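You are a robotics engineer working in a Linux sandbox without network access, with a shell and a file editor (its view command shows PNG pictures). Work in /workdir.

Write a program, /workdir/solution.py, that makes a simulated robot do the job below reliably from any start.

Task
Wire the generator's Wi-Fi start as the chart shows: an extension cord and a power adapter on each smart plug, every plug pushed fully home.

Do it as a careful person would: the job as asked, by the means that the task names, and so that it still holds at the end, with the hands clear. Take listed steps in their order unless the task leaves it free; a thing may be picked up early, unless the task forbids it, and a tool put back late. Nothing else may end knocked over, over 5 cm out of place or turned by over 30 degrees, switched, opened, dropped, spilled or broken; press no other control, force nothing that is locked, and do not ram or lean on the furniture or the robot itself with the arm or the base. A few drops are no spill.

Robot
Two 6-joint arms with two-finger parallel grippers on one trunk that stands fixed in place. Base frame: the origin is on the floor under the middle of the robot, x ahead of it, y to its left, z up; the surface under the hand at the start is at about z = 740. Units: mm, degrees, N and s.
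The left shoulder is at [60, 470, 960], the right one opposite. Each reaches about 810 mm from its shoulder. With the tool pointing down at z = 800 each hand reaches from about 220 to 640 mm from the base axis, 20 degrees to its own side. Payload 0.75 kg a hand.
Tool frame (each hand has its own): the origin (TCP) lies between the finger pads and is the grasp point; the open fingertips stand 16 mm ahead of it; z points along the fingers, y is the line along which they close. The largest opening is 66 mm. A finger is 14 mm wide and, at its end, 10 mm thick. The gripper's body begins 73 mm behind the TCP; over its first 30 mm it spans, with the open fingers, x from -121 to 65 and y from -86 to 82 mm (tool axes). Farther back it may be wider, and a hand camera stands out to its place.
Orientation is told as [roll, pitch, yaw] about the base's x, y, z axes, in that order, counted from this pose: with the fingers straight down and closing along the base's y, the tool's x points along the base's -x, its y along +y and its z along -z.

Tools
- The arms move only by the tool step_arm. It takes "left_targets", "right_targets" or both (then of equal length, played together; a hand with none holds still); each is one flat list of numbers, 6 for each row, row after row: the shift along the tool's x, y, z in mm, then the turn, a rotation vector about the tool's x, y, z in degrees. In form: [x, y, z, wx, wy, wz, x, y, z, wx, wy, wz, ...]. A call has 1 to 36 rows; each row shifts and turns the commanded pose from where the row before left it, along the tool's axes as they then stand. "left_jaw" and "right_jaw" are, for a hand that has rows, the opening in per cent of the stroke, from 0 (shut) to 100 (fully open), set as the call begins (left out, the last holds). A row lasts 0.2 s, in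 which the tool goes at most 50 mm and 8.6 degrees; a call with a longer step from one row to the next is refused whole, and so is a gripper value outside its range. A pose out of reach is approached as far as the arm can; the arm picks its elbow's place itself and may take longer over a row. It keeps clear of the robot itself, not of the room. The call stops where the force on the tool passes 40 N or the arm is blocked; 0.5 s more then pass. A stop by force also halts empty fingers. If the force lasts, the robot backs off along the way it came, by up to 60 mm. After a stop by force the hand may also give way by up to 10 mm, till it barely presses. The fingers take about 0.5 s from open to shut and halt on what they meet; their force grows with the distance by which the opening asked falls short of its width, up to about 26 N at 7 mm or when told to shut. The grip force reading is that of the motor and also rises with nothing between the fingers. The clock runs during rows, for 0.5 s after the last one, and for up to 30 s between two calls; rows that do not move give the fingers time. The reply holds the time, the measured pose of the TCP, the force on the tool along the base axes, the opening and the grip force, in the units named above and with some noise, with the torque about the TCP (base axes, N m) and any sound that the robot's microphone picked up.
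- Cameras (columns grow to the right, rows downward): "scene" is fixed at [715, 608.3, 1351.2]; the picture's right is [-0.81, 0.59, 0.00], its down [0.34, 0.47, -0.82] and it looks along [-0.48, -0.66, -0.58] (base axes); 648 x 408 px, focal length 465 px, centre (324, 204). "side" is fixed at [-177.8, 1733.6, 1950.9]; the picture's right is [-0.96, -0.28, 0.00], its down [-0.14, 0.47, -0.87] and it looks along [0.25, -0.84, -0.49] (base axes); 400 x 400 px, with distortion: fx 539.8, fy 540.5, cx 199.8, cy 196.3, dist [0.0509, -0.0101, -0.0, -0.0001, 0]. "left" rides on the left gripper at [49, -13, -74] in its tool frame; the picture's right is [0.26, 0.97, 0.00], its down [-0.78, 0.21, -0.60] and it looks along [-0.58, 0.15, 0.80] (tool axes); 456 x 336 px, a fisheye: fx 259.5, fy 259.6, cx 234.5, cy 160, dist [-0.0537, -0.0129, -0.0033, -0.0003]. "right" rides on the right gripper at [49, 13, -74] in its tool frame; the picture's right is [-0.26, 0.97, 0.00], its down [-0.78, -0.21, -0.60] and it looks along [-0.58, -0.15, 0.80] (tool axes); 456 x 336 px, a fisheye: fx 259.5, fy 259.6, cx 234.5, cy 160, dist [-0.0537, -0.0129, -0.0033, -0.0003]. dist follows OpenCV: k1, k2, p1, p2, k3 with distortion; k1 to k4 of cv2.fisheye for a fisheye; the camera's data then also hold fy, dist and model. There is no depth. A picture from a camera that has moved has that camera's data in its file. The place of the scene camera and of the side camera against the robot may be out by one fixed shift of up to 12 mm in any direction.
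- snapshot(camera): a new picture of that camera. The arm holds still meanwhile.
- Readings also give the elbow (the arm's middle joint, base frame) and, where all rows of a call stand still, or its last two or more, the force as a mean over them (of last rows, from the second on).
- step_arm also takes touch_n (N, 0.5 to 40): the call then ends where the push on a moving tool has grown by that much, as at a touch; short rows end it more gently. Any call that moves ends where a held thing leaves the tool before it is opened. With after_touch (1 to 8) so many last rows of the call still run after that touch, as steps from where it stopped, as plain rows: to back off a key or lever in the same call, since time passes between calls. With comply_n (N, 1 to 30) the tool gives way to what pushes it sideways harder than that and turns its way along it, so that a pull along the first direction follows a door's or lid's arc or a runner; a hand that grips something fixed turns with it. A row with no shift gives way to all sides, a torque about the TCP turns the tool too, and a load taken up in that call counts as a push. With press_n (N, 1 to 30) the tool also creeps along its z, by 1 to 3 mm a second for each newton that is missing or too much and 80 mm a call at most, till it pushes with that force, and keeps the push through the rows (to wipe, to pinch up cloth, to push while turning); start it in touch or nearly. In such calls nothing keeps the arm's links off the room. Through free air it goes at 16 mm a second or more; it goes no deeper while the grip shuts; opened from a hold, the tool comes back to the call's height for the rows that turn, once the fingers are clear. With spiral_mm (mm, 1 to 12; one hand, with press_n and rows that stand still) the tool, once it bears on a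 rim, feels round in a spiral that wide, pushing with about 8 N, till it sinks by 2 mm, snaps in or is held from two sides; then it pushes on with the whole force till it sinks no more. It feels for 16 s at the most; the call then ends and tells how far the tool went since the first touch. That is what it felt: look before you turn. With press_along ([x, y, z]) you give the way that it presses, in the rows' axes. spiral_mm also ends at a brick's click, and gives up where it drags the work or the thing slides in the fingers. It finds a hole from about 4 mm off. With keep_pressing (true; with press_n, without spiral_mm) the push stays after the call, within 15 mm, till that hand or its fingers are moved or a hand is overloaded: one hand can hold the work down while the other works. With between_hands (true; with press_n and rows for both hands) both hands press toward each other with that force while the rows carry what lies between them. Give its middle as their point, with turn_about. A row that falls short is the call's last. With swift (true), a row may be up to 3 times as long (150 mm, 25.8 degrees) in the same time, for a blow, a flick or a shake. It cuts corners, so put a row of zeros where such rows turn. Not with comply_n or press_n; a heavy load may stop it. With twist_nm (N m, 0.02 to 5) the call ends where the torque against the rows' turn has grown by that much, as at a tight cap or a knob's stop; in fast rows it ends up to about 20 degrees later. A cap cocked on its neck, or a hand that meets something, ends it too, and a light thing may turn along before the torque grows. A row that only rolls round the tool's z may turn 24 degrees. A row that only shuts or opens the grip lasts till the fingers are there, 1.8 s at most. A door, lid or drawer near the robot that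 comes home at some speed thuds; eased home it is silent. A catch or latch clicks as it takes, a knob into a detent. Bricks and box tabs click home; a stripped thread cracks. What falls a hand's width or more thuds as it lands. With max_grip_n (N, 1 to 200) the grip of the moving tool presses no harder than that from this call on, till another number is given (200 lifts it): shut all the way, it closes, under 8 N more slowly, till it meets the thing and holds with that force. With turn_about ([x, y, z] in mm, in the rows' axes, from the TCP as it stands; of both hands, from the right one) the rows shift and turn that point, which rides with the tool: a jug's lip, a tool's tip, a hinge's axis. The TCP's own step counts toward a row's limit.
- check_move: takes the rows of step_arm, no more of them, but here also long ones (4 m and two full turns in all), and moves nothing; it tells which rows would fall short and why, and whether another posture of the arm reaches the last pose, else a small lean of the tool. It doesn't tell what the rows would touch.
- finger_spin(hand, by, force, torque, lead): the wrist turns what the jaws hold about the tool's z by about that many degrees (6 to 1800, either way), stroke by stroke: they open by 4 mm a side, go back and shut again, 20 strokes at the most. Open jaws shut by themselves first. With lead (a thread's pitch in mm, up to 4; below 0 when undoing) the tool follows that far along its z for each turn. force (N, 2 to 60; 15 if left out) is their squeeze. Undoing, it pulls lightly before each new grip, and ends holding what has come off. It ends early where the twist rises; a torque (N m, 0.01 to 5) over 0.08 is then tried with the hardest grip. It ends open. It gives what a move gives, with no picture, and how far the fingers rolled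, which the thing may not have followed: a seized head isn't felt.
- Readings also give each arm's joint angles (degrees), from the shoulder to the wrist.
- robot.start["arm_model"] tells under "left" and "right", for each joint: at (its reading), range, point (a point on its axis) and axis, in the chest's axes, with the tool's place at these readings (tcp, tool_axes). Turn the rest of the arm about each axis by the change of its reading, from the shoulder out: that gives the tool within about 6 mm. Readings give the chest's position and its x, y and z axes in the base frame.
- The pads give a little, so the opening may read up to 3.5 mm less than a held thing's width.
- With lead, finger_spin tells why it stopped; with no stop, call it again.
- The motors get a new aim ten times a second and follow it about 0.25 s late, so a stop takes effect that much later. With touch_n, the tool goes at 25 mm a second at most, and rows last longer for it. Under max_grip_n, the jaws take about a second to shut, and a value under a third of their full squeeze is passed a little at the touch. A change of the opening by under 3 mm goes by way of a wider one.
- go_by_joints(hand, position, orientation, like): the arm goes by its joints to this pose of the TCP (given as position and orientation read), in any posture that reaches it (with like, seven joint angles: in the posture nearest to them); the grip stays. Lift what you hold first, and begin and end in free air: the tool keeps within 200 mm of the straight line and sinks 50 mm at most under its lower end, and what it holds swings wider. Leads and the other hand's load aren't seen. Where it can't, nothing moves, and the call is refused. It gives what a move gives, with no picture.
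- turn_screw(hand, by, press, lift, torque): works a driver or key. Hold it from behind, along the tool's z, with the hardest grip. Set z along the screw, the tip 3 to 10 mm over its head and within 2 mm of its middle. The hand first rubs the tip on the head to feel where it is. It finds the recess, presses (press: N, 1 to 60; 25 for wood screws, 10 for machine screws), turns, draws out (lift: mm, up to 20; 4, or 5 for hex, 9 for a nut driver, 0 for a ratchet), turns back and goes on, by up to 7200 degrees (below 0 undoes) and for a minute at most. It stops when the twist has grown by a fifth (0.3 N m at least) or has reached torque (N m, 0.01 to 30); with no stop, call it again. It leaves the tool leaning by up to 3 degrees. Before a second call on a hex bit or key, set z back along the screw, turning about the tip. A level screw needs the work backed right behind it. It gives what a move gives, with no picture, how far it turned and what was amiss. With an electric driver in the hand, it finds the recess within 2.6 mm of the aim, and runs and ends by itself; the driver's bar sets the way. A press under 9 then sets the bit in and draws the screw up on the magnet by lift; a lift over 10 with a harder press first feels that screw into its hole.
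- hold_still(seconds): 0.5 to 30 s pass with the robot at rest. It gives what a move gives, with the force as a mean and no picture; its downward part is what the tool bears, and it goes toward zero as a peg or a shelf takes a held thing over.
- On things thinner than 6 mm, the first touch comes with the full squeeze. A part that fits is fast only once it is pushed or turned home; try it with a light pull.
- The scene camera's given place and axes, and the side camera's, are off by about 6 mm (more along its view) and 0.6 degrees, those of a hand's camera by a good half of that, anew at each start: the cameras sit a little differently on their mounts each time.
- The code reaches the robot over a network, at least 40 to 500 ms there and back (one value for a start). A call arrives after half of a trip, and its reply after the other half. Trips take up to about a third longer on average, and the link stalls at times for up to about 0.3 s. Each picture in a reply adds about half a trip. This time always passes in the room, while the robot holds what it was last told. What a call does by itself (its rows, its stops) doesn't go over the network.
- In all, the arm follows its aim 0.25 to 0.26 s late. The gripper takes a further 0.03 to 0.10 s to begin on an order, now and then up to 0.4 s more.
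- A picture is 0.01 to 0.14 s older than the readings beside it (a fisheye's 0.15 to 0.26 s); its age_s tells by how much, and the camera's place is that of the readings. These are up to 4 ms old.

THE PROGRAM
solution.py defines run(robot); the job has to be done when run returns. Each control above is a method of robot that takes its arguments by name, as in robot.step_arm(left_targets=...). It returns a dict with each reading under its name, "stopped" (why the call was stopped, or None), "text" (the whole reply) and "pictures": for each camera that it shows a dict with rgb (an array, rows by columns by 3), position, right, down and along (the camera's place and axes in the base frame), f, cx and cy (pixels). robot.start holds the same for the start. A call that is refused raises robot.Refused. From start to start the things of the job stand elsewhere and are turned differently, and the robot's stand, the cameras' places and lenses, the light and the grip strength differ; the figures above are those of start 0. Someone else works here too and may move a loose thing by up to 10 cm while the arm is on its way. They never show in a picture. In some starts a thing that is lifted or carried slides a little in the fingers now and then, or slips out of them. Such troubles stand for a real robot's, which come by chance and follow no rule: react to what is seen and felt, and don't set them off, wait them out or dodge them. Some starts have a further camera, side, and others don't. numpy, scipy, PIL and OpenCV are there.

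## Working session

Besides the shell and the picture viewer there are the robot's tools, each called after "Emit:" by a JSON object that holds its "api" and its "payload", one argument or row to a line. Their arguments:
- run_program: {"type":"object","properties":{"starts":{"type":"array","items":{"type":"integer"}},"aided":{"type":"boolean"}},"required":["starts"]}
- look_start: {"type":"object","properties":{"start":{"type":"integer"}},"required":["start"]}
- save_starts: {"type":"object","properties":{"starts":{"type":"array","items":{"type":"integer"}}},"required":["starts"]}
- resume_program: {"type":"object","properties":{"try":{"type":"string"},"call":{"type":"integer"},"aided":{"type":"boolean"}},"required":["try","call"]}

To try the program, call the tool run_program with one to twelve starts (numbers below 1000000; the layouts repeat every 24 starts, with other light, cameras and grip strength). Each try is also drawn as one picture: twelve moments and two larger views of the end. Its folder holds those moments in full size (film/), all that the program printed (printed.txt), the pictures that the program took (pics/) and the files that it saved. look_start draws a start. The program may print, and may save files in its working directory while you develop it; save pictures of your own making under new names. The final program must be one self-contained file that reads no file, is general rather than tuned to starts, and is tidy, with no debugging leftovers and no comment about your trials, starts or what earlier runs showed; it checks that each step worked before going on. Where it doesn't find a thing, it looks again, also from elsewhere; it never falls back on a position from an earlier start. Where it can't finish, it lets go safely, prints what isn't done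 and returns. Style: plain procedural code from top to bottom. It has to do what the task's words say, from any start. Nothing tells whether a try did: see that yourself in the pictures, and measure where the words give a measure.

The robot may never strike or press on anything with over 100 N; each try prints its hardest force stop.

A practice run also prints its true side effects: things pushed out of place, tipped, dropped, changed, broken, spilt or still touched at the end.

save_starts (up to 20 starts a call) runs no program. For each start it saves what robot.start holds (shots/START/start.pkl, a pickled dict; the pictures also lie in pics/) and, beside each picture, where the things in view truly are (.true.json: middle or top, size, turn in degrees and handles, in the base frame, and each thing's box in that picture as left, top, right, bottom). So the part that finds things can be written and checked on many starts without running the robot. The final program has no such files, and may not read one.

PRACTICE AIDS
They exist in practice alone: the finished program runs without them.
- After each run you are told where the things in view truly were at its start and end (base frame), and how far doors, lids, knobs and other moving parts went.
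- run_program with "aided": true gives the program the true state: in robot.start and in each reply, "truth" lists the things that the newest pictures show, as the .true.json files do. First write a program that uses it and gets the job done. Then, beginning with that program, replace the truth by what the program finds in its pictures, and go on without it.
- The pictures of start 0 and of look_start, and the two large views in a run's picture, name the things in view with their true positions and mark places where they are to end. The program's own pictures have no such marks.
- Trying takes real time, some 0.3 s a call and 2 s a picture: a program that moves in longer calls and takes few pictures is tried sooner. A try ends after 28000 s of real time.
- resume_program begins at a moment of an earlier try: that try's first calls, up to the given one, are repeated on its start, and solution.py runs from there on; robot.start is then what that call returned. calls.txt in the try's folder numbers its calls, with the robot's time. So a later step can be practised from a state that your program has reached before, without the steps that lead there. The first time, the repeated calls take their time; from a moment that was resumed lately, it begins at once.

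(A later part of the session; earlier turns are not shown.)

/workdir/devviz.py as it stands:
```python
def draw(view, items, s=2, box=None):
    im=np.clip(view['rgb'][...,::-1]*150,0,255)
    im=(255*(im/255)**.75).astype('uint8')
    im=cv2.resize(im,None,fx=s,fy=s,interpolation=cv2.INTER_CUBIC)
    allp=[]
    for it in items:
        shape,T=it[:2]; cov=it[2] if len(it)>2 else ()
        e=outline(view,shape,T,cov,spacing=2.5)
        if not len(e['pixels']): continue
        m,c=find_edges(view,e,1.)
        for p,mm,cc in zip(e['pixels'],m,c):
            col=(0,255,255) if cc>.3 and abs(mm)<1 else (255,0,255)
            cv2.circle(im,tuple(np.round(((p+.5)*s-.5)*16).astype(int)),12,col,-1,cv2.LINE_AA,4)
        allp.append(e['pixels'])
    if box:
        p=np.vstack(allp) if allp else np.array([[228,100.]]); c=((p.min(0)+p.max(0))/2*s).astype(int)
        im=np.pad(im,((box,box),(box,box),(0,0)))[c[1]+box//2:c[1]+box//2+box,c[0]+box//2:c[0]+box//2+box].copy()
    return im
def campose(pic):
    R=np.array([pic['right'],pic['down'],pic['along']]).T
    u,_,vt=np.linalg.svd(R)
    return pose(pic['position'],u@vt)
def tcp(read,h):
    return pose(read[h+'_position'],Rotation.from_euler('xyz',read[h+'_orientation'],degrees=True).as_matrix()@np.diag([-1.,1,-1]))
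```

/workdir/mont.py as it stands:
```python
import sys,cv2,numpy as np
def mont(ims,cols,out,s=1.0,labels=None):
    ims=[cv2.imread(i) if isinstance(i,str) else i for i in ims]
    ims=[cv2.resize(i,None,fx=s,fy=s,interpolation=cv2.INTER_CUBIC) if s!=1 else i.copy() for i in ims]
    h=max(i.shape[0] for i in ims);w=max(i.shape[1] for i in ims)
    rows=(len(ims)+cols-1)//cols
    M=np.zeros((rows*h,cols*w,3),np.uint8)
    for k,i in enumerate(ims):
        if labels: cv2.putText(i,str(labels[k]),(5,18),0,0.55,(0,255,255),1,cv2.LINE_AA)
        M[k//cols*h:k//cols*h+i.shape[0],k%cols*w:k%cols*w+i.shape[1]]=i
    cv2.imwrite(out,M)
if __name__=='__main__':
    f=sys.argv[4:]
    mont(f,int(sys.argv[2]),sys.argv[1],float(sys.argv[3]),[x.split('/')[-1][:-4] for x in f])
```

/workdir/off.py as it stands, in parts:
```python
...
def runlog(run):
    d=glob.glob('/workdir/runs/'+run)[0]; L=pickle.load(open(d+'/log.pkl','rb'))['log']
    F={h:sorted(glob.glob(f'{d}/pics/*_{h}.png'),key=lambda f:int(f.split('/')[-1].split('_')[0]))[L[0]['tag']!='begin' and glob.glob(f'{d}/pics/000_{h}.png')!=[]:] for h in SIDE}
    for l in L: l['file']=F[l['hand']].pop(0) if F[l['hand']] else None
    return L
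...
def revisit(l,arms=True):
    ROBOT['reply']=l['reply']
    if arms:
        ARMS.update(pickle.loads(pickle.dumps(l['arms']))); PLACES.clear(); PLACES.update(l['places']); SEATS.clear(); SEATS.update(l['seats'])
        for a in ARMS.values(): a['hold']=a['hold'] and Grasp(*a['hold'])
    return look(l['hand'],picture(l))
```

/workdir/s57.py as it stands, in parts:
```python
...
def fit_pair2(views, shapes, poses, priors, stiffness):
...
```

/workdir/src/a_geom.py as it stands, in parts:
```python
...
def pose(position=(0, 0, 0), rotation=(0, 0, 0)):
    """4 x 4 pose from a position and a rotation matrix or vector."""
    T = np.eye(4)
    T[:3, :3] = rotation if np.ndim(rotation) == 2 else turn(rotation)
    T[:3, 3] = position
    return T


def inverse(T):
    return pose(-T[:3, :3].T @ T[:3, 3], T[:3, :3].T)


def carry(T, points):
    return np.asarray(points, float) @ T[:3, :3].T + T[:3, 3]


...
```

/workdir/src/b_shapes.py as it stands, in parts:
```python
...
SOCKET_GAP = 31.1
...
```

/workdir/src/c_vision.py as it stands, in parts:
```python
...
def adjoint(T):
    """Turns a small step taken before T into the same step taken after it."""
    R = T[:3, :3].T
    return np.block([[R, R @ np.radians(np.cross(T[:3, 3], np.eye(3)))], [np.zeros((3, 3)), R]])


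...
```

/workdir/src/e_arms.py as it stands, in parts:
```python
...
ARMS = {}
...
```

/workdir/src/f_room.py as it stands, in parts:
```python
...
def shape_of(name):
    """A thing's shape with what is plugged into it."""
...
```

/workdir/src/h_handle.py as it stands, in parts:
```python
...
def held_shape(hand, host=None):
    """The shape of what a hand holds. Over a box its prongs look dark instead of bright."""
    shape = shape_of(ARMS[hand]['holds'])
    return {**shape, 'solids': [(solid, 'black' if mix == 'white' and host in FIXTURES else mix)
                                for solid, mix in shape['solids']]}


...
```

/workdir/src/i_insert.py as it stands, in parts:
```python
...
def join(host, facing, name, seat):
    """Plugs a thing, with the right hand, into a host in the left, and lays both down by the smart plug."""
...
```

```bash
cd /workdir && cat hook.py t.py t4.py sm.sh ev.sh tr.sh tips.sh ed.py; ls; ls runs 2>/dev/null | tail -5
```

```text
# ================= development hook
import pickle, time, sys, traceback
np.set_printoptions(precision=1, suppress=True, linewidth=200)
DEV = {'call': 0, 'depth': 0, 'log': [], 'quiet': 0, 'out': open('trace.txt', 'w', buffering=1), 't0': time.time(), 'states': {}}
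def note(*a): print('%4d %5.0f' % (DEV['call'], ROBOT['reply']['time'] if ROBOT else 0), ' ' * DEV['depth'], *a, file=DEV['out'])
class Spy:
    def __init__(s, r): s.r, s.start, s.Refused = r, r.start, r.Refused
    def snapshot(s, **k):
        r = s.r.snapshot(**k); DEV['call'] += 1; DEV['truth'] = r.get('truth'); return r
    def step_arm(s, **k):
        r = s.r.step_arm(**k); DEV['call'] += 1
        extra = [l for l in r['text'].split('\n') if not l.startswith(('time', 'left_', 'right_', 'chest', 'left joints', 'right joints', 'truth', 'stops so far'))]
        if extra: note('TEXT', extra)
        if DEV.get('loud'):
            ROBOT['reply'] = r
            note('   ', *[f"{h[0]} p{tool_now(h)[:3,3]} F{np.array(r[h+'_force'])} o{r[h+'_opening']}" for h in SIDE if h + '_targets' in k])
        return r
def brief(v):
    if isinstance(v, (dict, list)): return ''
    if isinstance(v, Grasp): return 'G(%s f%d s%d t%d)' % (v.point, v.facing, v.swing, v.tilt)
    if isinstance(v, np.ndarray) and v.shape == (4, 4): return '%s/%.0f' % (v[:3, 3].round(), heading(v))
    return str(v) if isinstance(v, (str, int, bool, float, np.ndarray)) else '.'
def traced(name, loud=False, after=None):
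    f = globals()[name]
    def g(*a, **k):
        note(name, *map(brief, a)); DEV['depth'] += 1; was = DEV.get('loud'); DEV['loud'] = loud or was
        try:
            r = f(*a, **k)
            if after: after(r, *a)
            return r
        except Trouble as t:
            if not hasattr(t, 'told'): note('TROUBLE', t); t.told = True
            raise
        finally: DEV['depth'] -= 1; DEV['loud'] = was
    globals()[name] = g
def plain_arms(): return pickle.loads(pickle.dumps({h: {**a, 'hold': tuple(a.get('hold') or ())} for h, a in ARMS.items()}))
def overlay(view, shape, T, cov):
    e = outline(view, shape, T, cov, spacing=2.5)
    if len(e['pixels']):
        m, c = find_edges(view, e, 1.); view['entry']['dots'].append((np.float32(e['pixels']), (c > .3) & (abs(m) < 1)))
_look, _refine, _fit_pair, _detect = look, refine, fit_pair, detect
def look(hand, picture=None):
    view = _look(hand, picture); f = sys._getframe(1)
    tag = f.f_back.f_code.co_name if f.f_code.co_name[0] == '<' else f.f_code.co_name
    view['entry'] = {'call': DEV['call'], 'hand': hand, 'tag': tag, 'dots': [], 'joints': view['joints'], 'camera': view['camera'], 'truth': DEV.get('truth'),
                     'arms': plain_arms(), 'reply': {k: v for k, v in ROBOT['reply'].items() if k not in ('pictures', 'truth', 'arm_model')}, 'cords': {c: np.packbits(m) for c, m in CORDS.items()}, 'places': dict(PLACES), 'seats': dict(SEATS)}
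    DEV['log'].append(view['entry']); return view
def detect(view, shape, *r):
    DEV['quiet'] += 1; R = _detect(view, shape, *r); DEV['quiet'] -= 1
    for f in R: overlay(view, shape, f['T'], view['covering'])
    return R
def refine(view, shape, guess, *a, **k):
    f = _refine(view, shape, guess, *a, **k)
    if not DEV['quiet']:
        if view['entry']['tag'] != 'measure': overlay(view, shape, f['T'], view['covering'])
        note('fit m%.2f sh%.2f' % (f['match'], f['share']), 'd', offset(inverse(guess) @ seen_pose(f)))
    return f
def fit_pair(views, shapes, poses, priors, spreads, *a):
    P, m = _fit_pair(views, shapes, poses, priors, spreads, *a)
    for k, v in enumerate(views):
        own = P[k + 1]; oth = own @ (inverse(P[0]) if k else P[0])
        overlay(v, shapes[k], own, v['covering'] + (covers(shapes[1 - k], oth) if len(views) > 1 else [])); overlay(v, shapes[1 - k], oth, v['covering'] + covers(shapes[k], own))
        v['entry']['pair'] = (poses, priors, P)
    note('pair', np.round(m, 2).tolist(), 'dX', offset(inverse(priors[0]) @ P[0]), 'slip', *[offset(inverse(a) @ b) for a, b in zip(priors[1:], P[1:])])
    return P, m
_measure = measure
def measure(hand, host, link, *a):
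    link = _measure(hand, host, link, *a); home = anchor(host) @ link @ DEV['seat']
    note('tips', prong_tips(hand, home), 'ang', angles(inverse(home) @ held_pose(hand)))
    return link
_insert = insert
def insert(hand, host, seat):
    DEV['seat'] = seat; return _insert(hand, host, seat)
def checkpoint(*a):
    DEV['states'][DEV['call']] = pickle.dumps((PLACES, SEATS, plain_arms())); note('checkpoint')
def restore(robot, folder, call):
    D = pickle.load(open(f'/workdir/runs/{folder}/log.pkl', 'rb'))
    P, S, A = pickle.loads(D['states'][call]) if call in D['states'] else [(l['places'], l['seats'], l['arms']) for l in D['log'] if l['call'] == call][0]
    for a in A.values(): a['hold'] = a['hold'] and Grasp(*a['hold'])
    PLACES.update(P); SEATS.update(S); ARMS.update(A); DEV['call'] = call
    ROBOT.update(robot=robot, reply=robot.start)
for n in ('recover', 'find', 'rearrange', 'fetch', 'make_way', 'bring_closer', 'make_room', 'hand_over', 'put_down', 'let_go', 'park', 'lay_down', 'sight', 'enter', 'within_reach', 'stand_by', 'uncover'): traced(n)
for n in ('plug_into_box', 'join', 'pick', 'insert'): traced(n, after=checkpoint)
traced('push', True); traced('check_plug')
traced('survey', after=lambda r, *a: (note(r, EDGES, ARMS['left']['bias'], ARMS['right']['bias'], *[f'{n} {brief(T)}' for n, T in PLACES.items()]), checkpoint()))
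traced('take', after=lambda r, h, *a: note('opening', opening_now(h)))
traced('glance'); traced('meeting', after=lambda r, *a: note('meet', brief(r[1]), brief(r[2])))
traced('check_grasp', after=lambda r, h, *a: note('pads', carry(inverse(ARMS[h]['grasp']), (0, 0, 8)), 'lean %.0f' % np.degrees(np.arcsin(ARMS[h]['grasp'][2, 0]))))
_run_up = run_up
def run_up(hand, T, *d):
    _run_up(hand, T, *d); note('run_up miss', offset(inverse(T) @ tool_now(hand)))
_grip, _onward = grip, onward
def onward(hand, T): DEV['goal'] = T; return _onward(hand, T)
def grip(hand, opening):
    if opening == 0: note('before shutting: miss (base)', tool_now(hand)[:3, 3] - DEV['goal'][:3, 3], 'F', np.array(ROBOT['reply'][hand + '_force']))
    _grip(hand, opening)
def developing(f):
    def g(robot):
        try: f(Spy(robot))
        except Exception: print(traceback.format_exc()[-900:])
        finally:
            note('end: real %.0f s, cpu %.0f s, mem %d' % (time.time() - DEV['t0'], time.process_time(), __import__('resource').getrusage(0).ru_maxrss / 1000))
            pickle.dump({'log': DEV['log'], 'states': DEV['states']}, open('log.pkl', 'wb'))
    return g
run = developing(run)
def slide(hand, home, spots, force, last):
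    """Slides the prongs over the face through some spots under a light push, then pushes harder."""
    way, point, here = home[:3, 0], home[:3, 3], tool_now(hand)
    tips = prong_tips(hand, home)
    path = [joints_now(hand)]
    for spot in spots:
        path.append(solve_near(hand, pose(home[:3, :3] @ (1, *(spot - tips[1:]))) @ here, path[-1]))
    aims = [aim_for(hand, q, np.clip((q - before) / .03, -1, 1)) + give(hand, point, force * way) for before, q in zip(path, path[1:])]
    q = path[-1]
    aims += [aim_for(hand, q, np.clip((solve_near(hand, pose(way) @ forward(hand, q), q) - q) / .03, -1, 1)) + give(hand, point, last * way)]
    drive({hand: [aim for aim in aims for _ in range(2)]}, pace=6)
def trials(name, box, label, plan):
    hand = FIXTURES[box]; host = box
    park(OTHER[hand]); pick(hand, name)
    seat = DEV['seat'] = box_seat(hand, box, label)
    travel(hand, backed_off(hand, PLACES[box] @ seat, 40), pace=25)
    check_grasp(hand, host); link = PLACES[box]
    go_straight(hand, backed_off(hand, link @ seat, prong_length(hand) + 9))
    link = measure(hand, host, link, True); n = 0
    for method, aside in plan:
        for k in range(3):
            home = link @ seat @ pose((0, *aside))
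            run_up(hand, backed_off(hand, home, prong_length(hand) + 2.5), home[:3, 0], n); n += 1
            link = measure(hand, host, link); home = link @ seat
            depth, *start = prong_tips(hand, home)
            if length(np.subtract(start, aside)) < 1.2: break
        aims = onward(hand, pose(home[:3, 0] * (2 - depth)) @ tool_now(hand))
        drive({hand: aims + [aims[-1] + give(hand, home[:3, 3], 5 * home[:3, 0])]}, pace=1.5)
        link = measure(hand, host, link); home = link @ seat; first = prong_tips(hand, home); t0 = ROBOT['reply']['time']; text = ''
        if first[0] < 1.9:
            if method == 'firm':
                drive({hand: [ARMS[hand]['aim'] + give(hand, home[:3, 3], 8 * home[:3, 0])]}, pace=1.5)
            elif method == 'zig':
                slide(hand, home, np.array([(-2, -1.5), (2, -.7), (-2, 0), (2, .7), (-2, 1.5), (0, 0)]), 6, 12)
            elif method == 'ring':
                slide(hand, home, np.array([(r * np.cos(a), 1.3 * r * np.sin(a)) for a, r in zip(np.radians(np.arange(0, 721, 90)), np.linspace(2.5, 1, 9))] + [(0, 0)]), 6, 12)
            else:
                a = tool_now(hand)
                r = ROBOT['reply'] = ROBOT['robot'].step_arm(**{hand + '_targets': [0.] * 12}, press_n=8, spiral_mm=4, press_along=list(map(float, a[:3, :3].T @ home[:3, 0])))
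                text = [l for l in r['text'].split('\n') if not l.startswith(('time', 'left_', 'right_', 'chest', 'left joints', 'right joints'))]
                ARMS[hand]['aim'] = ARMS[hand]['aim'] + solve(hand, tool_now(hand)) - solve(hand, a)
            link = measure(hand, host, link)
        end = prong_tips(hand, link @ seat)
        note('TRIAL', name, method, aside, 'first', first, 'end', end, 'F', force_now(hand), 'took %.0f' % (ROBOT['reply']['time'] - t0), 'pads', carry(inverse(ARMS[hand]['grasp']), (0, 0, 8)), text)
        for _ in range(4):
            go_straight(hand, pose(-(max(end[0], 0) + 6) * home[:3, 0]) @ tool_now(hand), pace=4)
            if end[0] < 3: break
            link = measure(hand, host, link); end = prong_tips(hand, link @ seat)
            if end[0] < 0: break
    go_straight(hand, raised(tool_now(hand), 30)); lay_down(hand)
def run(robot):
    survey(begin(robot))
    offs = [(1.5, 0), (-2, 0), (0, 2.5), (0, -2), (1.5, 2.5), (-2, -1.5)]
    for args in (('green plug', 'outlet', 'START'), ('START barrel', 'relay', 'START')):
        if not attempt_to(trials, *args, [(m, o) for o in offs for m in ('firm', 'zig', 'ring')] + [('spiral', o) for o in offs[:4]]): recover()
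run = developing(run)
#!/bin/bash
# summary of a run's traces
for d in /workdir/runs/$1_start*; do echo "== $(basename $d) $(tail -1 $d/trace.txt | sed 's/  */ /g') | $(grep -c 'heard: snap' $d/trace.txt) snaps | $(tail -1 $d/printed.txt | cut -c1-120)"; grep "TROUBLE\|heard: pop\|heard: thud" $d/trace.txt | sed 's/  */ /g; s/TROUBLE //' | cut -d' ' -f2,4- | cut -c1-80 | head -${2:-8}; done
#!/bin/bash
# ev.sh RUN FROM TO [n]: main events
/workdir/tr.sh $1 $2 $3 150 | grep -v "fit m\|run_up\|pair\| r p\| l p\|let_go\|glance\|park\|find\|tips\|recover\| pick \|pads\|stand_by\|enter\| push " | head -${4:-80}
#!/bin/bash
# tr.sh RUN FROM TO
awk -v a=$2 -v b=$3 '$1>=a && $1<=b' /workdir/runs/$1/trace.txt | grep -v "checkpoint\| sight \|within_reach\|check_grasp" | sed 's/  */ /g; s/\[ /[/g; s/ \]/]/g; s/-0\. /0 /g; s/\. / /g' | cut -d' ' -f2,4- | cut -c1-${4:-150}
#!/bin/bash
# tips.sh RUN FROM TO : compact entry history
/workdir/tr.sh $1 $2 $3 200 | grep "pads\|tips\|TROUBLE\|insert\|take\|opening\|run_up\|heard" | sed 's/ run_up miss.*/ R/; s/ ang.*//; s/ tips//' | tr '\n' ';' | sed 's/[0-9]* R;/R /g'; echo
def edit(name,*pairs):
    p='/workdir/'+name if '.' in name else __import__('glob').glob(f'/workdir/src/{name}_*.py')[0]; s=open(p).read()
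    for a,b in zip(pairs[::2],pairs[1::2]):
        assert s.count(a)==1,(p,s.count(a),a); s=s.replace(a,b)
    open(p,'w').write(s)
__pycache__
a1.py
a2.py
a3.py
crop.py
det0.pkl
det1.pkl
dev0.py
dev1.py
dev_arm.py
devviz.py
e1.py
e16.py
e17.py
e18.py
e19.py
e20.py
e21.py
e22.py
e23.py
ed.py
ev.sh
fetches.pkl
fits0.pkl
hook.py
lay0.pkl
lay1.pkl
mk.sh
mont.py
off.py
old
pics
runs
s1.py
s10.py
s11.py
s12.py
s13.py
s14.py
s15.py
s16.py
s17.py
s18.py
s19.py
s2.py
s20.py
s21.py
s22.py
s23.py
s24.py
s25.py
s26.py
s27.py
s28.py
s3.py
s30.py
s31.py
s32.py
s33.py
s34.py
s35.py
s36.py
s37.py
s38.py
s39.py
s4.py
s40.py
s41.py
s42.py
s43.py
s44.py
s45.py
s46.py
s47.py
s48.py
s49.py
s5.py
s50.py
s51.py
s52.py
s53.py
s54.py
s55.py
s56.py
s57.py
s58.py
s6.py
s7.py
s8.py
s9.py
shots
show.py
sm.sh
solution.py
src
start0
t.py
t2.py
t3.py
t4.py
tips.sh
tr.sh
v
vp.sh
038_start98
039_start116
039_start117
039_start119
039_start98
```

```bash
cd /workdir && for s in 116 117 119 106; do echo "== $s"; grep -n "TROUBLE" runs/038_start$s/trace.txt | head -3; done; cat s56.py; cat s57.py; cat s58.py
```

```text
== 116
562: 396   823      TROUBLE the orange plug is not where it was
577: 404   839      TROUBLE the orange plug is not where it was
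592: 412   854      TROUBLE the orange plug is not where it was
== 117
706: 501   931     TROUBLE the orange plug does not enter the outlet
739: 534  1005         TROUBLE the orange plug is not where it was
790: 586  1108      TROUBLE the orange plug is nowhere to be seen
== 119
184: 160   328     TROUBLE the STOP barrel does not enter the relay
189: 164   341     TROUBLE stopped in row 5 (right hand): the force on the tool passed its limit at 41 N (the readings are from after the stop); the commanded pose is now the measured one
223: 187   392    TROUBLE the STOP barrel is not seen at the relay
== 106
28:  31    83     TROUBLE the START barrel has shifted in the fingers
178: 150   300     TROUBLE the STOP barrel has shifted in the fingers
201: 168   331     TROUBLE the STOP barrel has shifted in the fingers
import glob,re,numpy as np,collections
num=lambda s:[float(x) for x in re.findall(r'-?\d+\.?\d*',s)]
R=collections.defaultdict(list)
for d in sorted(glob.glob('runs/03[678]_start*')):
    cur=None
    for line in open(d+'/trace.txt'):
        w=line.split()
        if len(w)<3: continue
        if w[2]=='insert': cur={'run':d[5:],'host':' '.join(line.split('[')[0].split()[4:]),'t':[], 'ran':False,'F':[],'call':w[0],'snap':None,'pokes':[]}; R['relay' if 'relay' in line else 'outlet' if 'outlet' in line else 'smart' if 'smart' in line else 'socket'].append(cur)
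        elif cur is None: continue
        elif w[2]=='run_up': cur['ran']=True
        elif w[2]=='tips' and not cur['F']:
            t=num(line.split('tips')[1].split('ang')[0])
            if cur['ran']: cur['start']=t
            elif 'start' in cur: cur['pokes'].append(t)
            cur['ran']=False
        elif w[2] in 'lr' and 'F[' in line:
            p=num(line.split('p[')[-1].split(']')[0]); F=num(line.split('F[')[-1].split(']')[0]); cur['F'].append((p,F))
        elif 'snap' in line and cur['snap'] is None: cur['snap']=len(cur['F'])
        elif w[2]=='let_go': cur=None
for k,v in R.items():
    print('==',k,len(v),'pokes',np.bincount([min(len(c['pokes']),12) for c in v]))
    last=np.array([c['pokes'][-1] for c in v if c['F'] and c['pokes']]); print(' last depth pct',np.percentile(last[:,0],[0,10,25,50,75,100]).round(1),'y',np.percentile(last[:,1],[0,10,50,90,100]).round(1),'z',np.percentile(last[:,2],[0,10,50,90,100]).round(1))
    miss=np.array([p for c in v for p in c['pokes'][:-1]]); print(' other depth pct',np.percentile(miss[:,0],[0,10,25,50,75,90,100]).round(1))
    if k in('relay','outlet'):
        for c in v[:14]:
            print('  ',c['run'],c['pokes'][-1],[(round(c['F'][0][0][2]-p[2],1),F[2]) for p,F in c['F'][:8]],c['snap'])
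exec(open('off.py').read())
import re
def fit_pair2(views, shapes, poses, priors, stiffness):
    for reach in (8, 6, 4, 3, 2, 1.5, 1, 1):
        H = stiffness.copy()
        g = stiffness @ np.concatenate([offset(inverse(T) @ prior) for T, prior in zip(poses, priors)])
        matches = []
        view=views[0]; across=poses[0]
        own, other = np.zeros((2, 6, len(H)))
        own[:, 6:12] = np.eye(6); other[:, 6:12] = adjoint(across); other[:, :6] = np.eye(6)
        sightings = [(shapes[0], poses[1], own), (shapes[1], poses[1] @ across, other)]
        for (shape, T, J), beside in zip(sightings, sightings[::-1]):
            covering = view['covering'] + ([] if shape is shapes[0] else covers(*beside[:2]))
            h, pull, match, _ = edge_equations(view, shape, T, covering, reach)
            H += J.T @ h @ J; g += J.T @ pull; matches.append(match)
        poses = [T @ step(change) for T, change in zip(poses, np.linalg.solve(H, g).reshape(-1, 6))]
    return poses, matches
def sequences(run):
    L=runlog(run); seq=[]; 
    for l in L:
        holds=l['arms'][l['hand']]['holds']
        if l['tag']=='measure' and holds in CORD_PLUGS and 'pair' in l: seq.append(l)
        elif seq and l['tag']!='measure': yield seq; seq=[]
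    if seq: yield seq
def replay(seq, variants):
    out={k:[] for k in variants}; G={k:None for k in variants}; old=[]
    for l in seq:
        view=revisit(l); hand=l['hand']; P=l['pair'][2]; arm=ARMS[hand]
        X=inverse(P[0]); label=np.sign(X[1,3]); seat=min([pose((0,SOCKET_GAP*label,0),turn((0,0,r))@turn((0,90,0))) for r in (0,180)],key=lambda s:length(angles(inverse(s)@X)))
        tips=lambda P0: carry(inverse(seat)@inverse(P0),(15.2,0,0))
        old.append(tips(P[0]))
        host=P[1]@P[0]
        for k,sp in variants.items():
            g=l['pair'][1][1] if G[k] is None else G[k]
            shapes=[held_shape(hand,'outlet'),shape_of('outlet')]
            bare=max((inverse(host)@g)[2,3],.5); shapes[0]['solids']=[(np.minimum(s,(bare,99,99)),m) for s,m in shapes[0]['solids']]
            A=adjoint(inverse(arm['mount']@g)@pose((0,0,8)))
            S=np.zeros((12,12)); S[:6,:6]=np.diag(1/np.square([4,3,3,1.5,1.5,1.5])); S[6:,6:]=A.T@np.diag(1/np.square(sp))@A
            pr=[inverse(g)@host,g]
            Q,m=fit_pair2([view],shapes,pr,pr,S); G[k]=Q[1]
            out[k].append(np.r_[tips(Q[0]),m[0]])
    return np.array(old),{k:np.array(v) for k,v in out.items()}
if __name__=='__main__':
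    V={'a':(.1,.3,.1,.2,3,.2),'b':(.03,.3,.03,.1,3,.1),'c':(.3,.3,.3,.3,2,.3)}
    for run in sys.argv[1:]:
        for seq in sequences(run):
            old,new=replay(seq,V); I=np.where(old[:,0]>2.4)[0]
            print(run,seq[0]['call'],len(seq))
            for i in I: print('  ',seq[i]['call'],old[i].round(1),*[new[k][i].round(2) for k in V])
exec(open('s57.py').read().split("if __name__")[0])
V={'a':(.1,.1,.1,.1,3,.1),'c':(.3,.1,.3,.1,2,.1),'d':(.3,.3,.3,.3,2,.3),'e':(.6,.1,.6,.1,2,.1)}
R=[]
for d in sorted(glob.glob('runs/'+sys.argv[1])):
    for seq in sequences(d[5:]):
        if len(seq)>25:
            old,new=replay(seq,V); print(d,seq[0]['call'],'long')
            for i in np.where(old[:,0]>.55)[0][::2]: print('  ',seq[i]['call'],old[i].round(1),*[new[k][i,:3].round(1) for k in V])
        else: old,new=replay(seq,V)
        I=np.where((old[:,0]>1.9)&(old[:,0]<8))[0]
        if len(I): R.append([old[I[0]]]+[new[k][I[0],:3] for k in V])
R=np.array(R); print(len(R)); print('mean',R.mean(0)); print('sd',R.std(0)); print('z sorted'); print(np.sort(R[:,:,2],0).T.round(1))
```

```bash
cd /workdir && grep -h TRIAL runs/039_start*/trace.txt | sed 's/  */ /g' | cut -d' ' -f5- | cut -c1-150 | grep "green plug" | grep -v spiral | head -60
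```

```text
green plug firm (1.5, 0) first [-0.2 1.4 -2. ] end [-0.2 1.4 -2.4] F [-0.5 -1.1 14.3] took 4 pads [-14.4 -0.1 0.8] 
green plug zig (1.5, 0) first [-0.3 1.8 -2.1] end [ 5. -0.1 1.2] F [ 2. -0.7 8.6] took 7 pads [-14.5 -0.1 0.8] 
green plug ring (1.5, 0) first [ 0.6 0.1 -1.3] end [1.2 0.1 1.8] F [-4.3 0.6 13.9] took 11 pads [-14.8 -0.2 0.6] 
green plug firm (-2, 0) first [ 0.3 -3.3 -1.1] end [ 0.4 -3.5 -1.3] F [-1.6 -0.4 14.3] took 4 pads [-14.8 -0.1 0.5] 
green plug zig (-2, 0) first [ 0.3 -2.6 -2.3] end [ 0.4 -1.8 -0.8] F [-5.9 3.4 15.4] took 7 pads [-14.8 -0.1 0.4] 
green plug ring (-2, 0) first [ 0.3 -2. -1.8] end [ 0.4 -2.2 -0.7] F [-8.5 3.8 16.6] took 11 pads [-14.7 -0.1 0.4] 
green plug firm (0, 2.5) first [ 0.6 -0.2 -0.6] end [ 0.8 -0.2 -0. ] F [ 0.1 -1.4 12.9] took 4 pads [-14.7 -0.2 0.4] 
green plug zig (0, 2.5) first [ 0.3 -0.8 0.2] end [ 0.6 0.7 -0.1] F [-2. 0.4 13.2] took 6 pads [-14.7 -0.1 0.3] 
green plug ring (0, 2.5) first [0.7 0.5 0.4] end [ 0.7 0.6 -0.6] F [-2.1 1.2 13.4] took 11 pads [-14.7 -0.1 0.3] 
green plug firm (0, -2) first [ 0.3 -0.2 -4.6] end [ 0.4 -0.4 -4.4] F [-1. 1. 14.4] took 4 pads [-14.7 -0.2 0.3] 
green plug zig (0, -2) first [ 0.3 0.4 -3.8] end [ 0.3 -1.3 0.4] F [-2.4 1.1 13.4] took 8 pads [-14.6 -0.2 0.3] 
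green plug ring (0, -2) first [ 0.3 0.3 -5.3] end [1. 0.1 1.3] F [-6.4 1.3 15.5] took 11 pads [-14.6 -0.2 0.3] 
green plug firm (1.5, 2.5) first [0.7 0.9 0.8] end [0.8 0.8 0.6] F [-0.1 -0.3 14. ] took 4 pads [-14.6 -0.1 0.4] 
green plug zig (1.5, 2.5) first [0.8 0.7 1.1] end [0.9 0.5 1.2] F [-4.7 2.1 15.2] took 6 pads [-14.6 -0.2 0.3] 
green plug ring (1.5, 2.5) first [0.6 1. 0.7] end [0.9 0.8 1.1] F [-5.6 3.2 14.5] took 11 pads [-14.6 -0.2 0.4] 
green plug firm (-2, -1.5) first [ 0.2 -1.9 -3.6] end [ 0.2 -2. -3.6] F [-0.1 -0.3 14.3] took 4 pads [-14.5 -0.2 0.3] 
green plug zig (-2, -1.5) first [ 0.2 -1.9 -3.6] end [ 0.3 -0.9 -0.2] F [-2.4 1.1 12.8] took 8 pads [-14.5 -0.2 0.3] 
green plug ring (-2, -1.5) first [ 0.2 -1.1 -3.8] end [0.8 0.2 0.1] F [-4.8 2.1 14. ] took 11 pads [-14.5 -0.2 0.4] 
green plug firm (1.5, 0) first [-0.2 2.1 -1.1] end [-0.2 2. -1. ] F [ 0.9 -0.9 15. ] took 3 pads [-15.4 -0. 2.3] 
green plug zig (1.5, 0) first [ 3. -0. -0.6] end [ 3. -0. -0.6] F [1.1 0. 3.7] took 0 pads [-15.4 -0. 2.3] 
green plug ring (1.5, 0) first [ 0.1 1.1 -0.5] end [ 4.7 -0.4 1.2] F [ 3.9 -1.5 7.7] took 10 pads [-15.5 -0.1 2. ] 
green plug firm (-2, 0) first [ 0.1 -2.6 -2.3] end [ 0.2 -2.8 -2.2] F [ 1. -0.7 15.5] took 4 pads [-15.9 -0.2 1.7] 
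green plug zig (-2, 0) first [ 0.1 -3. -1.1] end [ 0.2 -2. -0.4] F [-1.5 1.7 12.5] took 7 pads [-15.9 -0.2 1.8] 
green plug ring (-2, 0) first [ 0.1 -2.4 -1.5] end [ 0.2 -0.9 0.6] F [-2.7 1.8 13.9] took 10 pads [-15.9 -0.2 1.8] 
green plug firm (0, 2.5) first [ 0.1 -0.7 1.2] end [ 0.2 -0.8 1.1] F [-0.6 0.2 14.4] took 3 pads [-15.9 -0.2 1.8] 
green plug zig (0, 2.5) first [ 0.1 -0.8 1.1] end [ 5.3 -0.2 4.9] F [ 0.9 -0.9 9.1] took 7 pads [-15.9 -0.2 1.8] 
green plug ring (0, 2.5) first [ 0.2 -0.4 0.8] end [0.9 0.4 0.7] F [-5. 1.3 13.5] took 10 pads [-15.9 -0.3 1.7] 
green plug firm (0, -2) first [ 0.2 -0.9 -2.8] end [ 0.2 -1.1 -2.8] F [ 1.4 -2. 14.4] took 3 pads [-15.9 -0.2 1.7] 
green plug zig (0, -2) first [ 0.2 0.3 -3.1] end [0.9 0.9 1.4] F [-6.1 2.9 13.1] took 8 pads [-15.9 -0.2 1.6] 
green plug ring (0, -2) first [ 0.2 1. -2.6] end [5. 0.4 4.1] F [ 2.7 -1.9 6.8] took 10 pads [-15.8 -0.2 1.6] 
green plug firm (1.5, 2.5) first [0.3 1.4 0.9] end [0.6 1.1 0.9] F [-0.1 0.5 15.1] took 3 pads [-15.7 -0.2 1.6] 
green plug zig (1.5, 2.5) first [0.3 1.3 1.5] end [4.9 0.2 3.5] F [-1.4 -0.4 9. ] took 6 pads [-15.8 -0.2 1.7] 
green plug ring (1.5, 2.5) first [0.5 1.1 1.1] end [0.7 0.8 0.5] F [-4. 2.5 13.5] took 10 pads [-15.8 -0.2 1.7] 
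green plug firm (-2, -1.5) first [ 0.1 -1.7 -2.5] end [ 0.2 -1.8 -2.7] F [ 1. -1.9 13.2] took 3 pads [-15.8 -0.2 1.7] 
green plug zig (-2, -1.5) first [ 0.1 -1.8 -2.3] end [ 0.2 -2.1 -0.6] F [-0.2 -0.9 12.4] took 6 pads [-15.8 -0.2 1.6] 
green plug ring (-2, -1.5) first [ 0.1 -2.2 -3. ] end [ 0.2 -0.9 -0.8] F [-1. 1.4 14.6] took 10 pads [-15.8 -0.2 1.6] 
green plug firm (1.5, 0) first [-0.2 3.2 -0.5] end [-0.1 3.5 -0.7] F [ 0.6 0.4 13.4] took 4 pads [-13.7 -0.1 1.3] 
green plug zig (1.5, 0) first [-0.2 3.4 0.1] end [-0.2 0.5 1.5] F [-5.6 3.1 16.7] took 7 pads [-13.7 -0. 1.3] 
green plug ring (1.5, 0) first [-0.2 2.2 -0.3] end [ 2.9 -0. -0.1] F [ 7.1 -3.1 6.8] took 11 pads [-13.6 -0.1 1.3] 
green plug firm (-2, 0) first [ 0. -0.5 -0.9] end [ 0.1 -0.5 -0.7] F [ 2.5 0.2 13. ] took 4 pads [-13.7 -0.1 1.1] 
green plug zig (-2, 0) first [ 0. -0.3 -0.8] end [ 4.4 -0.5 0.7] F [ 3.7 -0.2 7.1] took 7 pads [-13.7 -0.1 1. ] 
green plug ring (-2, 0) first [ 0.2 -0.1 -0.6] end [ 6.6 -0.6 1.5] F [ 1.3 -0.2 7.7] took 11 pads [-13.8 -0.1 1. ] 
green plug firm (0, 2.5) first [0.7 0.6 2. ] end [0.9 0.5 1.6] F [-2.2 1.1 14.8] took 3 pads [-14. -0.1 0.8] 
green plug zig (0, 2.5) first [0.6 0.9 1.8] end [0.9 0.5 1.8] F [-5.8 4. 15.3] took 6 pads [-14. -0.1 0.8] 
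green plug ring (0, 2.5) first [0.7 0.7 2.3] end [ 5.4 -0.4 3.2] F [-0.4 0.1 8.5] took 11 pads [-14. -0.1 0.9] 
green plug firm (0, -2) first [ 0.2 0.8 -2.8] end [ 0.3 1.1 -2.6] F [-1.4 1.1 13.7] took 4 pads [-14. -0.1 0.8] 
green plug zig (0, -2) first [ 0.2 0.7 -3. ] end [5.1 0.2 3.7] F [-2. 1.4 8.3] took 7 pads [-14. -0.1 0.8] 
green plug ring (0, -2) first [ 0.3 0.7 -2.1] end [ 5.7 -0.2 3.5] F [-4.1 2.4 11.2] took 11 pads [-14. -0.2 0.9] 
green plug firm (1.5, 2.5) first [0.7 0.8 1.9] end [0.8 0.7 1.4] F [-2.7 3.1 15.5] took 4 pads [-14. -0.2 0.9] 
green plug zig (1.5, 2.5) first [0.1 3.3 1. ] end [5.6 0.1 3.6] F [-3.9 2.1 11.2] took 7 pads [-14. -0.1 0.9] 
green plug ring (1.5, 2.5) first [0.6 1. 1.1] end [ 5.7 -0.1 3.5] F [-3.9 1.8 11.3] took 11 pads [-14. -0.2 0.9] 
green plug firm (-2, -1.5) first [ 0.4 -0.4 -1.6] end [ 0.6 -0. -1.3] F [-2.7 2. 14.1] took 3 pads [-14. -0.2 0.9] 
green plug zig (-2, -1.5) first [ 0.2 -0.2 -2.9] end [0.9 0.3 1.1] F [-3. 0.9 12. ] took 8 pads [-14. -0.2 1. ] 
green plug ring (-2, -1.5) first [ 0.3 -0.2 -2.2] end [5.6 0.5 4.3] F [-3.7 1.1 9.8] took 11 pads [-13.9 -0.2 1. ] 
green plug firm (1.5, 0) first [-0.2 3.4 -0.7] end [-0.2 3.6 -0.7] F [ 2.4 -0.4 14.7] took 4 pads [-15.3 -0.1 0.8] 
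green plug zig (1.5, 0) first [-0.3 2.2 -1.9] end [4.1 0.2 0.1] F [ 4.5 -1.1 8.3] took 8 pads [-15.3 -0.1 0.9] 
green plug ring (1.5, 0) first [-0. 2.7 -1.7] end [5.2 0.6 3.6] F [ 2.1 -1.6 8.3] took 10 pads [-15.6 -0.3 0.7] 
green plug firm (-2, 0) first [ 0.4 0.4 -0.3] end [0.6 0.4 0.7] F [-0.3 -1. 15.6] took 4 pads [-15.6 -0.3 0.5] 
green plug zig (-2, 0) first [ 0.1 -1.5 -0.3] end [ 0.1 -1.5 1.2] F [-2.9 2.8 14.8] took 7 pads [-15.6 -0.3 0.5] 
green plug ring (-2, 0) first [ 0. -1.4 -0.1] end [5.5 0.8 4.8] F [-6.2 3.2 12.6] took 10 pads [-15.7 -0.3 0.5] 
```

```bash
cd /workdir && cat off.py && python3 s56.py | grep -v "^   " && python3 - <<'E'
import glob,re,numpy as np
M=[]
for d in sorted(glob.glob('runs/03[678]_start*')):
    first=False
    for line in open(d+'/trace.txt'):
        w=line.split()
        if len(w)>2 and w[2]=='insert': first=True; host=line.split('[')[0].split()[4:]
        if len(w)>2 and w[2]=='pair' and first:
            first=False
            m=eval(line.split('pair')[1].split('dX')[0])
            if len(m)==4: M.append((min(m[1],m[3]),m,d[5:],w[0],' '.join(host),line.split('dX')[1].split('slip')[0].strip()))
M.sort()
for m in M[:14]: print(m)
print(len(M),np.percentile([m[0] for m in M],[10,25,50,75]))
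E
```

```text
import pickle,json,glob,time,sys,types
exec(''.join(open(f).read() for f in sorted(glob.glob(__import__('os').environ.get('SRC','/workdir/src')+'/*.py'))))
exec(open('/workdir/devviz.py').read())
from mont import mont
np.set_printoptions(precision=2, suppress=True, linewidth=170)
NAME={'short orange cord socket':'orange socket','short orange cord plug':'orange plug','short green cord socket':'green socket','short green cord plug':'green plug','power adapter':'adapter','barrel plug':'barrel','green taped smart plug':'green smart plug','red taped smart plug':'red smart plug'}
def truth_pose(t):
    n=t['name']; c=np.array(t['centre'],float)
    if 'smart' in n: return pose(c,(0,0,t['yaw']-90))@pose((10.9,-5.1,0))
    d=10.5 if 'barrel' in n else 15.8 if 'adapter' in n else 25.8 if 'socket' in n else 18.2
    return pose(c,(0,0,t['yaw']+90))@pose((d,0,0))
def truths(s):
    TR={}
    for k in (s%24,s%24+24):
        for f in glob.glob(f'/workdir/shots/{k}/pics/*.true.json') if k==s or s>39 else []:
            for t in json.load(open(f))['things']: TR[t['name'],tuple(t['centre'])]=t
    return list(TR.values())
def fake(s):
    return begin(types.SimpleNamespace(start=pickle.load(open(f'/workdir/shots/{s}/start.pkl','rb'))))
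def errors(s):
    out={}
    for n,W in PLACES.items():
        C=[truth_pose(t) for t in truths(s) if NAME.get(t['name'])==kind_of(n)]
        if C: T=min(C,key=lambda T:length(T[:3,3]-W[:3,3])); out[n]=np.r_[W[:3,3]-T[:3,3],wrap(heading(W)-heading(T))].round(1)
    return out
def layouts(): return {**pickle.load(open('/workdir/lay0.pkl','rb')),**pickle.load(open('/workdir/lay1.pkl','rb'))}
def topview(P,sc=.42,extra=()):
    im=np.full((int(620*sc),int(1050*sc),3),235,np.uint8); px=lambda p:np.int32(np.c_[(500-p[:,1])*sc,(800-p[:,0])*sc])
    for n,T in P.items():
        col=(0,140,255) if 'orange' in n else (0,0,255) if 'red' in n else (0,140,0) if 'green' in n else (0,0,0) if ' ' in n else (150,150,150)
        for sol,m in SHAPES[kind_of(n)]['solids']: cv2.fillConvexPoly(im,cv2.convexHull(px(carry(T,sol))),col)
    for pts,col in extra:
        for p in px(pts): cv2.circle(im,tuple(p),1,col,-1)
    cv2.rectangle(im,(0,0),im.shape[1::-1],(0,0,0)); return im
def runlog(run):
    d=glob.glob('/workdir/runs/'+run)[0]; L=pickle.load(open(d+'/log.pkl','rb'))['log']
    F={h:sorted(glob.glob(f'{d}/pics/*_{h}.png'),key=lambda f:int(f.split('/')[-1].split('_')[0]))[L[0]['tag']!='begin' and glob.glob(f'{d}/pics/000_{h}.png')!=[]:] for h in SIDE}
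    for l in L: l['file']=F[l['hand']].pop(0) if F[l['hand']] else None
    return L
def picture(l):
    p=json.load(open(l['file'][:-3]+'json')); p['rgb']=cv2.imread(l['file'])[...,::-1]; return p
def revisit(l,arms=True):
    ROBOT['reply']=l['reply']
    if arms:
        ARMS.update(pickle.loads(pickle.dumps(l['arms']))); PLACES.clear(); PLACES.update(l['places']); SEATS.clear(); SEATS.update(l['seats'])
        for a in ARMS.values(): a['hold']=a['hold'] and Grasp(*a['hold'])
    return look(l['hand'],picture(l))
== relay 58 pokes [ 3 26 20  0  2  3  0  0  1  2  0  0  1]
 last depth pct [1.9 2.  2.2 2.5 2.8 3.9] y [-1.2 -0.3  0.1  0.5  0.9] z [-2.3 -0.9 -0.   0.7  3. ]
 other depth pct [-1.6 -0.6 -0.2  0.9  1.6  1.8  1.9]
== smart 53 pokes [ 0 44  5  3  0  1]
 last depth pct [2.1 3.1 3.3 3.6 3.9 4.3] y [-0.1  0.   0.1  0.2  0.3] z [-1.1 -0.8 -0.4  0.1  0.3]
 other depth pct [-0.1 -0.1 -0.1  0.   0.4  0.9  1.7]
== socket 53 pokes [ 0 52  1]
 last depth pct [2.4 3.2 3.5 3.7 3.9 4.5] y [-0.3 -0.1  0.   0.1  0.7] z [-0.7 -0.1  0.7  1.   1.2]
 other depth pct [1.6 1.6 1.6 1.6 1.6 1.6 1.6]
== outlet 57 pokes [ 2 22 15  5  3  3  1  0  0  1  1  0  4]
 last depth pct [1.9 2.1 2.3 2.9 3.3 7.4] y [-0.3  0.   0.2  0.3  0.5] z [-1.4 -0.8 -0.3  0.7  2.8]
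 other depth pct [-0.7 -0.3 -0.1  0.6  1.   1.3  1.9]
(0.01, [0.67, 0.01, 0.64, 0.6], '038_start106', '328', 'green socket', '[-2.8 -1.6 -0.5 -0.2  0.  -0.2]')
(0.25, [0.98, 0.25, 0.9, 0.96], '037_start62', '280', 'red smart plug', '[ 1.3 -1.2 -1.2 -0.1 -0.6 -0.2]')
(0.29, [0.94, 0.29, 0.92, 0.66], '036_start52', '105', 'green smart plug', '[ 1.4 -1.5 -1.2  0.1 -0.3 -0.4]')
(0.33, [0.97, 0.33, 0.9, 0.74], '038_start105', '165', 'green smart plug', '[-1.9  0.5  0.7 -0.3 -1.5 -0. ]')
(0.33, [0.98, 0.33, 0.93, 0.9], '038_start103', '265', 'red smart plug', '[-0.4 -0.3 -0.1 -0.2 -0.8  0.3]')
(0.34, [0.96, 0.34, 0.92, 0.85], '038_start119', '318', 'green smart plug', '[-2.8 -0.  -1.9  0.2 -0.  -0.3]')
(0.35, [0.9, 0.35, 0.92, 0.86], '038_start112', '309', 'red smart plug', '[ 0.2 -1.3  1.1  0.2 -0.2  0. ]')
(0.35, [0.93, 0.35, 0.93, 0.78], '036_start51', '250', 'red smart plug', '[ 0.5 -0.1 -0.9  0.4 -1.  -0.2]')
(0.35, [0.97, 0.35, 0.96, 0.74], '037_start62', '126', 'green smart plug', '[ 1.6 -1.3  0.1  0.2 -0.6 -0.5]')
(0.37, [0.97, 0.37, 0.93, 0.88], '038_start103', '124', 'green smart plug', '[-1.1 -0.6  0.3 -0.2 -0.9  0.2]')
(0.38, [0.92, 0.38, 0.92, 0.94], '038_start117', '106', 'green smart plug', '[-0.  -1.2 -1.7  0.  -0.3  0.2]')
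(0.4, [0.93, 0.4, 0.91, 0.87], '038_start98', '128', 'green smart plug', '[-1.  -0.4  0.4 -0.5 -1.2  0. ]')
(0.4, [0.97, 0.4, 0.93, 0.87], '036_start54', '126', 'green smart plug', '[-1.2 -1.1 -1.  -0.1 -0.7 -0.1]')
(0.41, [0.95, 0.41, 0.93, 0.89], '038_start116', '282', 'red smart plug', '[ 1.   0.1 -0.7 -0.1 -0.4  0.1]')
106 [0.39   0.4725 0.71   0.9   ]
```

```bash
cd /workdir && cat > s59.py <<'E'
exec(open('s57.py').read().split("def sequences")[0])
def sequences(run):
    L=runlog(run); seq=[]
    for l in L:
        holds=l['arms'][l['hand']]['holds']
        if l['tag']=='measure' and holds and 'barrel' in holds and 'pair' in l: seq.append(l)
        elif seq and l['tag']!='measure': yield seq; seq=[]
    if seq: yield seq
def replay(seq, variants):
    out={k:[] for k in variants}; G={k:None for k in variants}; old=[]
    for l in seq:
        view=revisit(l); hand=l['hand']; P=l['pair'][2]; arm=ARMS[hand]
        def tips(P0):
            x,y,z=carry(inverse(P0),(8.5,0,0)); return np.array([-z,x,y-np.sign(y)*SOCKET_GAP])
        old.append(tips(P[0]))
        host=P[1]@P[0]
        for k,sp in variants.items():
            g=l['pair'][1][1] if G[k] is None else G[k]
            shapes=[held_shape(hand,'relay'),shape_of('relay')]
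            bare=max((inverse(host)@g)[2,3],.5); shapes[0]['solids']=[(np.minimum(s,(bare,99,99)),m) for s,m in shapes[0]['solids']]
            A=adjoint(inverse(arm['mount']@g)@pose((0,0,8)))
            S=np.zeros((12,12)); S[:6,:6]=np.diag(1/np.square([4,3,3,1.5,1.5,1.5])); S[6:,6:]=A.T@np.diag(1/np.square(sp))@A
            pr=[inverse(g)@host,g]
            Q,m=fit_pair2([view],shapes,pr,pr,S); G[k]=Q[1]
            out[k].append(np.r_[tips(Q[0]),m[0]])
    return np.array(old),{k:np.array(v) for k,v in out.items()}
V={'d':(.3,.3,.3,.3,2,.3),'f':(.3,.3,.3,.3,.7,.3),'e':(.6,.3,.6,.3,2,.3)}
R=[]
for d in sorted(glob.glob('runs/'+sys.argv[1])):
    for seq in sequences(d[5:]):
        old,new=replay(seq,V)
        I=np.where((old[:,0]>1.9)&(old[:,0]<7))[0]
        if len(I): R.append([old[I[0]]]+[new[k][I[0],:3] for k in V])
        if len(seq)>25:
            print(d,seq[0]['call'],'long')
            for i in np.where(old[:,0]>-.5)[0][::2]: print('  ',seq[i]['call'],old[i].round(1),*[new[k][i,:3].round(1) for k in V])
R=np.array(R); print(len(R)); print('mean',R.mean(0)); print('sd',R.std(0))
E
time python3 s59.py '03[78]_start*' 2>&1 | tail -50
```

```text
runs/037_start81 62 long
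   72 [0.1 0.5 0.5] [0.1 0.3 0.7] [0.1 0.5 0.5] [0.1 0.3 0.6]
   82 [-0.1  0.4  0.9] [-0.1  0.1  1.1] [-0.1  0.3  1. ] [-0.1  0.1  1.1]
   90 [-0.4 -0.6 -0.5] [-0.4 -0.9 -0.2] [-0.4 -0.7 -0.4] [-0.4 -0.9 -0.2]
   99 [ 0.  -0.3 -0.2] [ 0.1 -0.7  0.2] [ 0.  -0.5 -0. ] [ 0.1 -0.7  0.2]
   111 [-0.2 -1.3  1.7] [-0.2 -1.8  2.1] [-0.2 -1.5  1.8] [-0.2 -1.8  2.1]
   122 [ 2.7  1.6 -1.7] [ 2.7  1.2 -1.3] [ 2.7  1.4 -1.5] [ 2.7  1.2 -1.3]
runs/038_start106 56 long
   64 [-0.4 -0.   0.8] [-0.4 -0.   0.8] [-0.4 -0.   0.8] [-0.4  0.2  0.7]
   106 [ 0.5 -0.8  0.9] [ 0.5 -0.8  0.9] [ 0.5 -0.8  0.9] [0.5 0.3 0.4]
   115 [ 3.  -1.9  1.8] [ 2.9 -2.   1.8] [ 2.9 -2.   1.8] [ 2.9 -0.7  1.3]
runs/038_start119 75 long
   79 [-0.2 -0.3 -0.3] [-0.2 -0.2 -0.3] [-0.2 -0.3 -0.3] [-0.1  0.  -0.4]
   84 [-0.  -1.2 -0.3] [-0.  -1.  -0.3] [-0.  -1.2 -0.3] [-0.  -0.9 -0.4]
   88 [ 0.8 -0.5  0.1] [ 0.8 -0.5  0.1] [ 0.8 -0.5  0.1] [ 0.8 -0.3  0. ]
   95 [ 1.5 -0.6 -0. ] [ 1.5 -0.6 -0. ] [ 1.5 -0.6  0. ] [ 1.5 -0.5 -0.1]
   102 [ 0.9 -1.4  0.4] [ 0.9 -1.3  0.4] [ 0.9 -1.3  0.4] [ 1.  -1.2  0.3]
   116 [-0.   0.  -0.6] [-0.   0.3 -0.7] [ 0.   0.1 -0.6] [-0.   0.3 -0.7]
   125 [ 1.9 -0.7  0.2] [ 1.9 -0.8  0.3] [ 1.9 -0.7  0.3] [ 1.9 -0.7  0.2]
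   132 [ 1.3 -1.1  0.2] [ 1.4 -1.1  0.2] [ 1.4 -1.1  0.2] [ 1.3 -1.1  0.2]
   147 [-0.1  1.5  0.7] [-0.2  1.5  0.7] [-0.2  1.5  0.7] [-0.1  1.6  0.7]
   154 [ 1.2 -1.7  0.4] [ 1.2 -1.5  0.4] [ 1.2 -1.6  0.5] [ 1.2 -1.5  0.4]
37
mean [[ 2.57 -0.15  0.01]
 [ 2.55 -0.15  0.03]
 [ 2.55 -0.15  0.02]
 [ 2.57 -0.02  0.  ]]
sd [[0.4  0.81 0.58]
 [0.37 0.86 0.57]
 [0.37 0.83 0.57]
 [0.38 0.82 0.59]]
real	1m10.534s
user	1m8.998s
sys	0m1.477s
```

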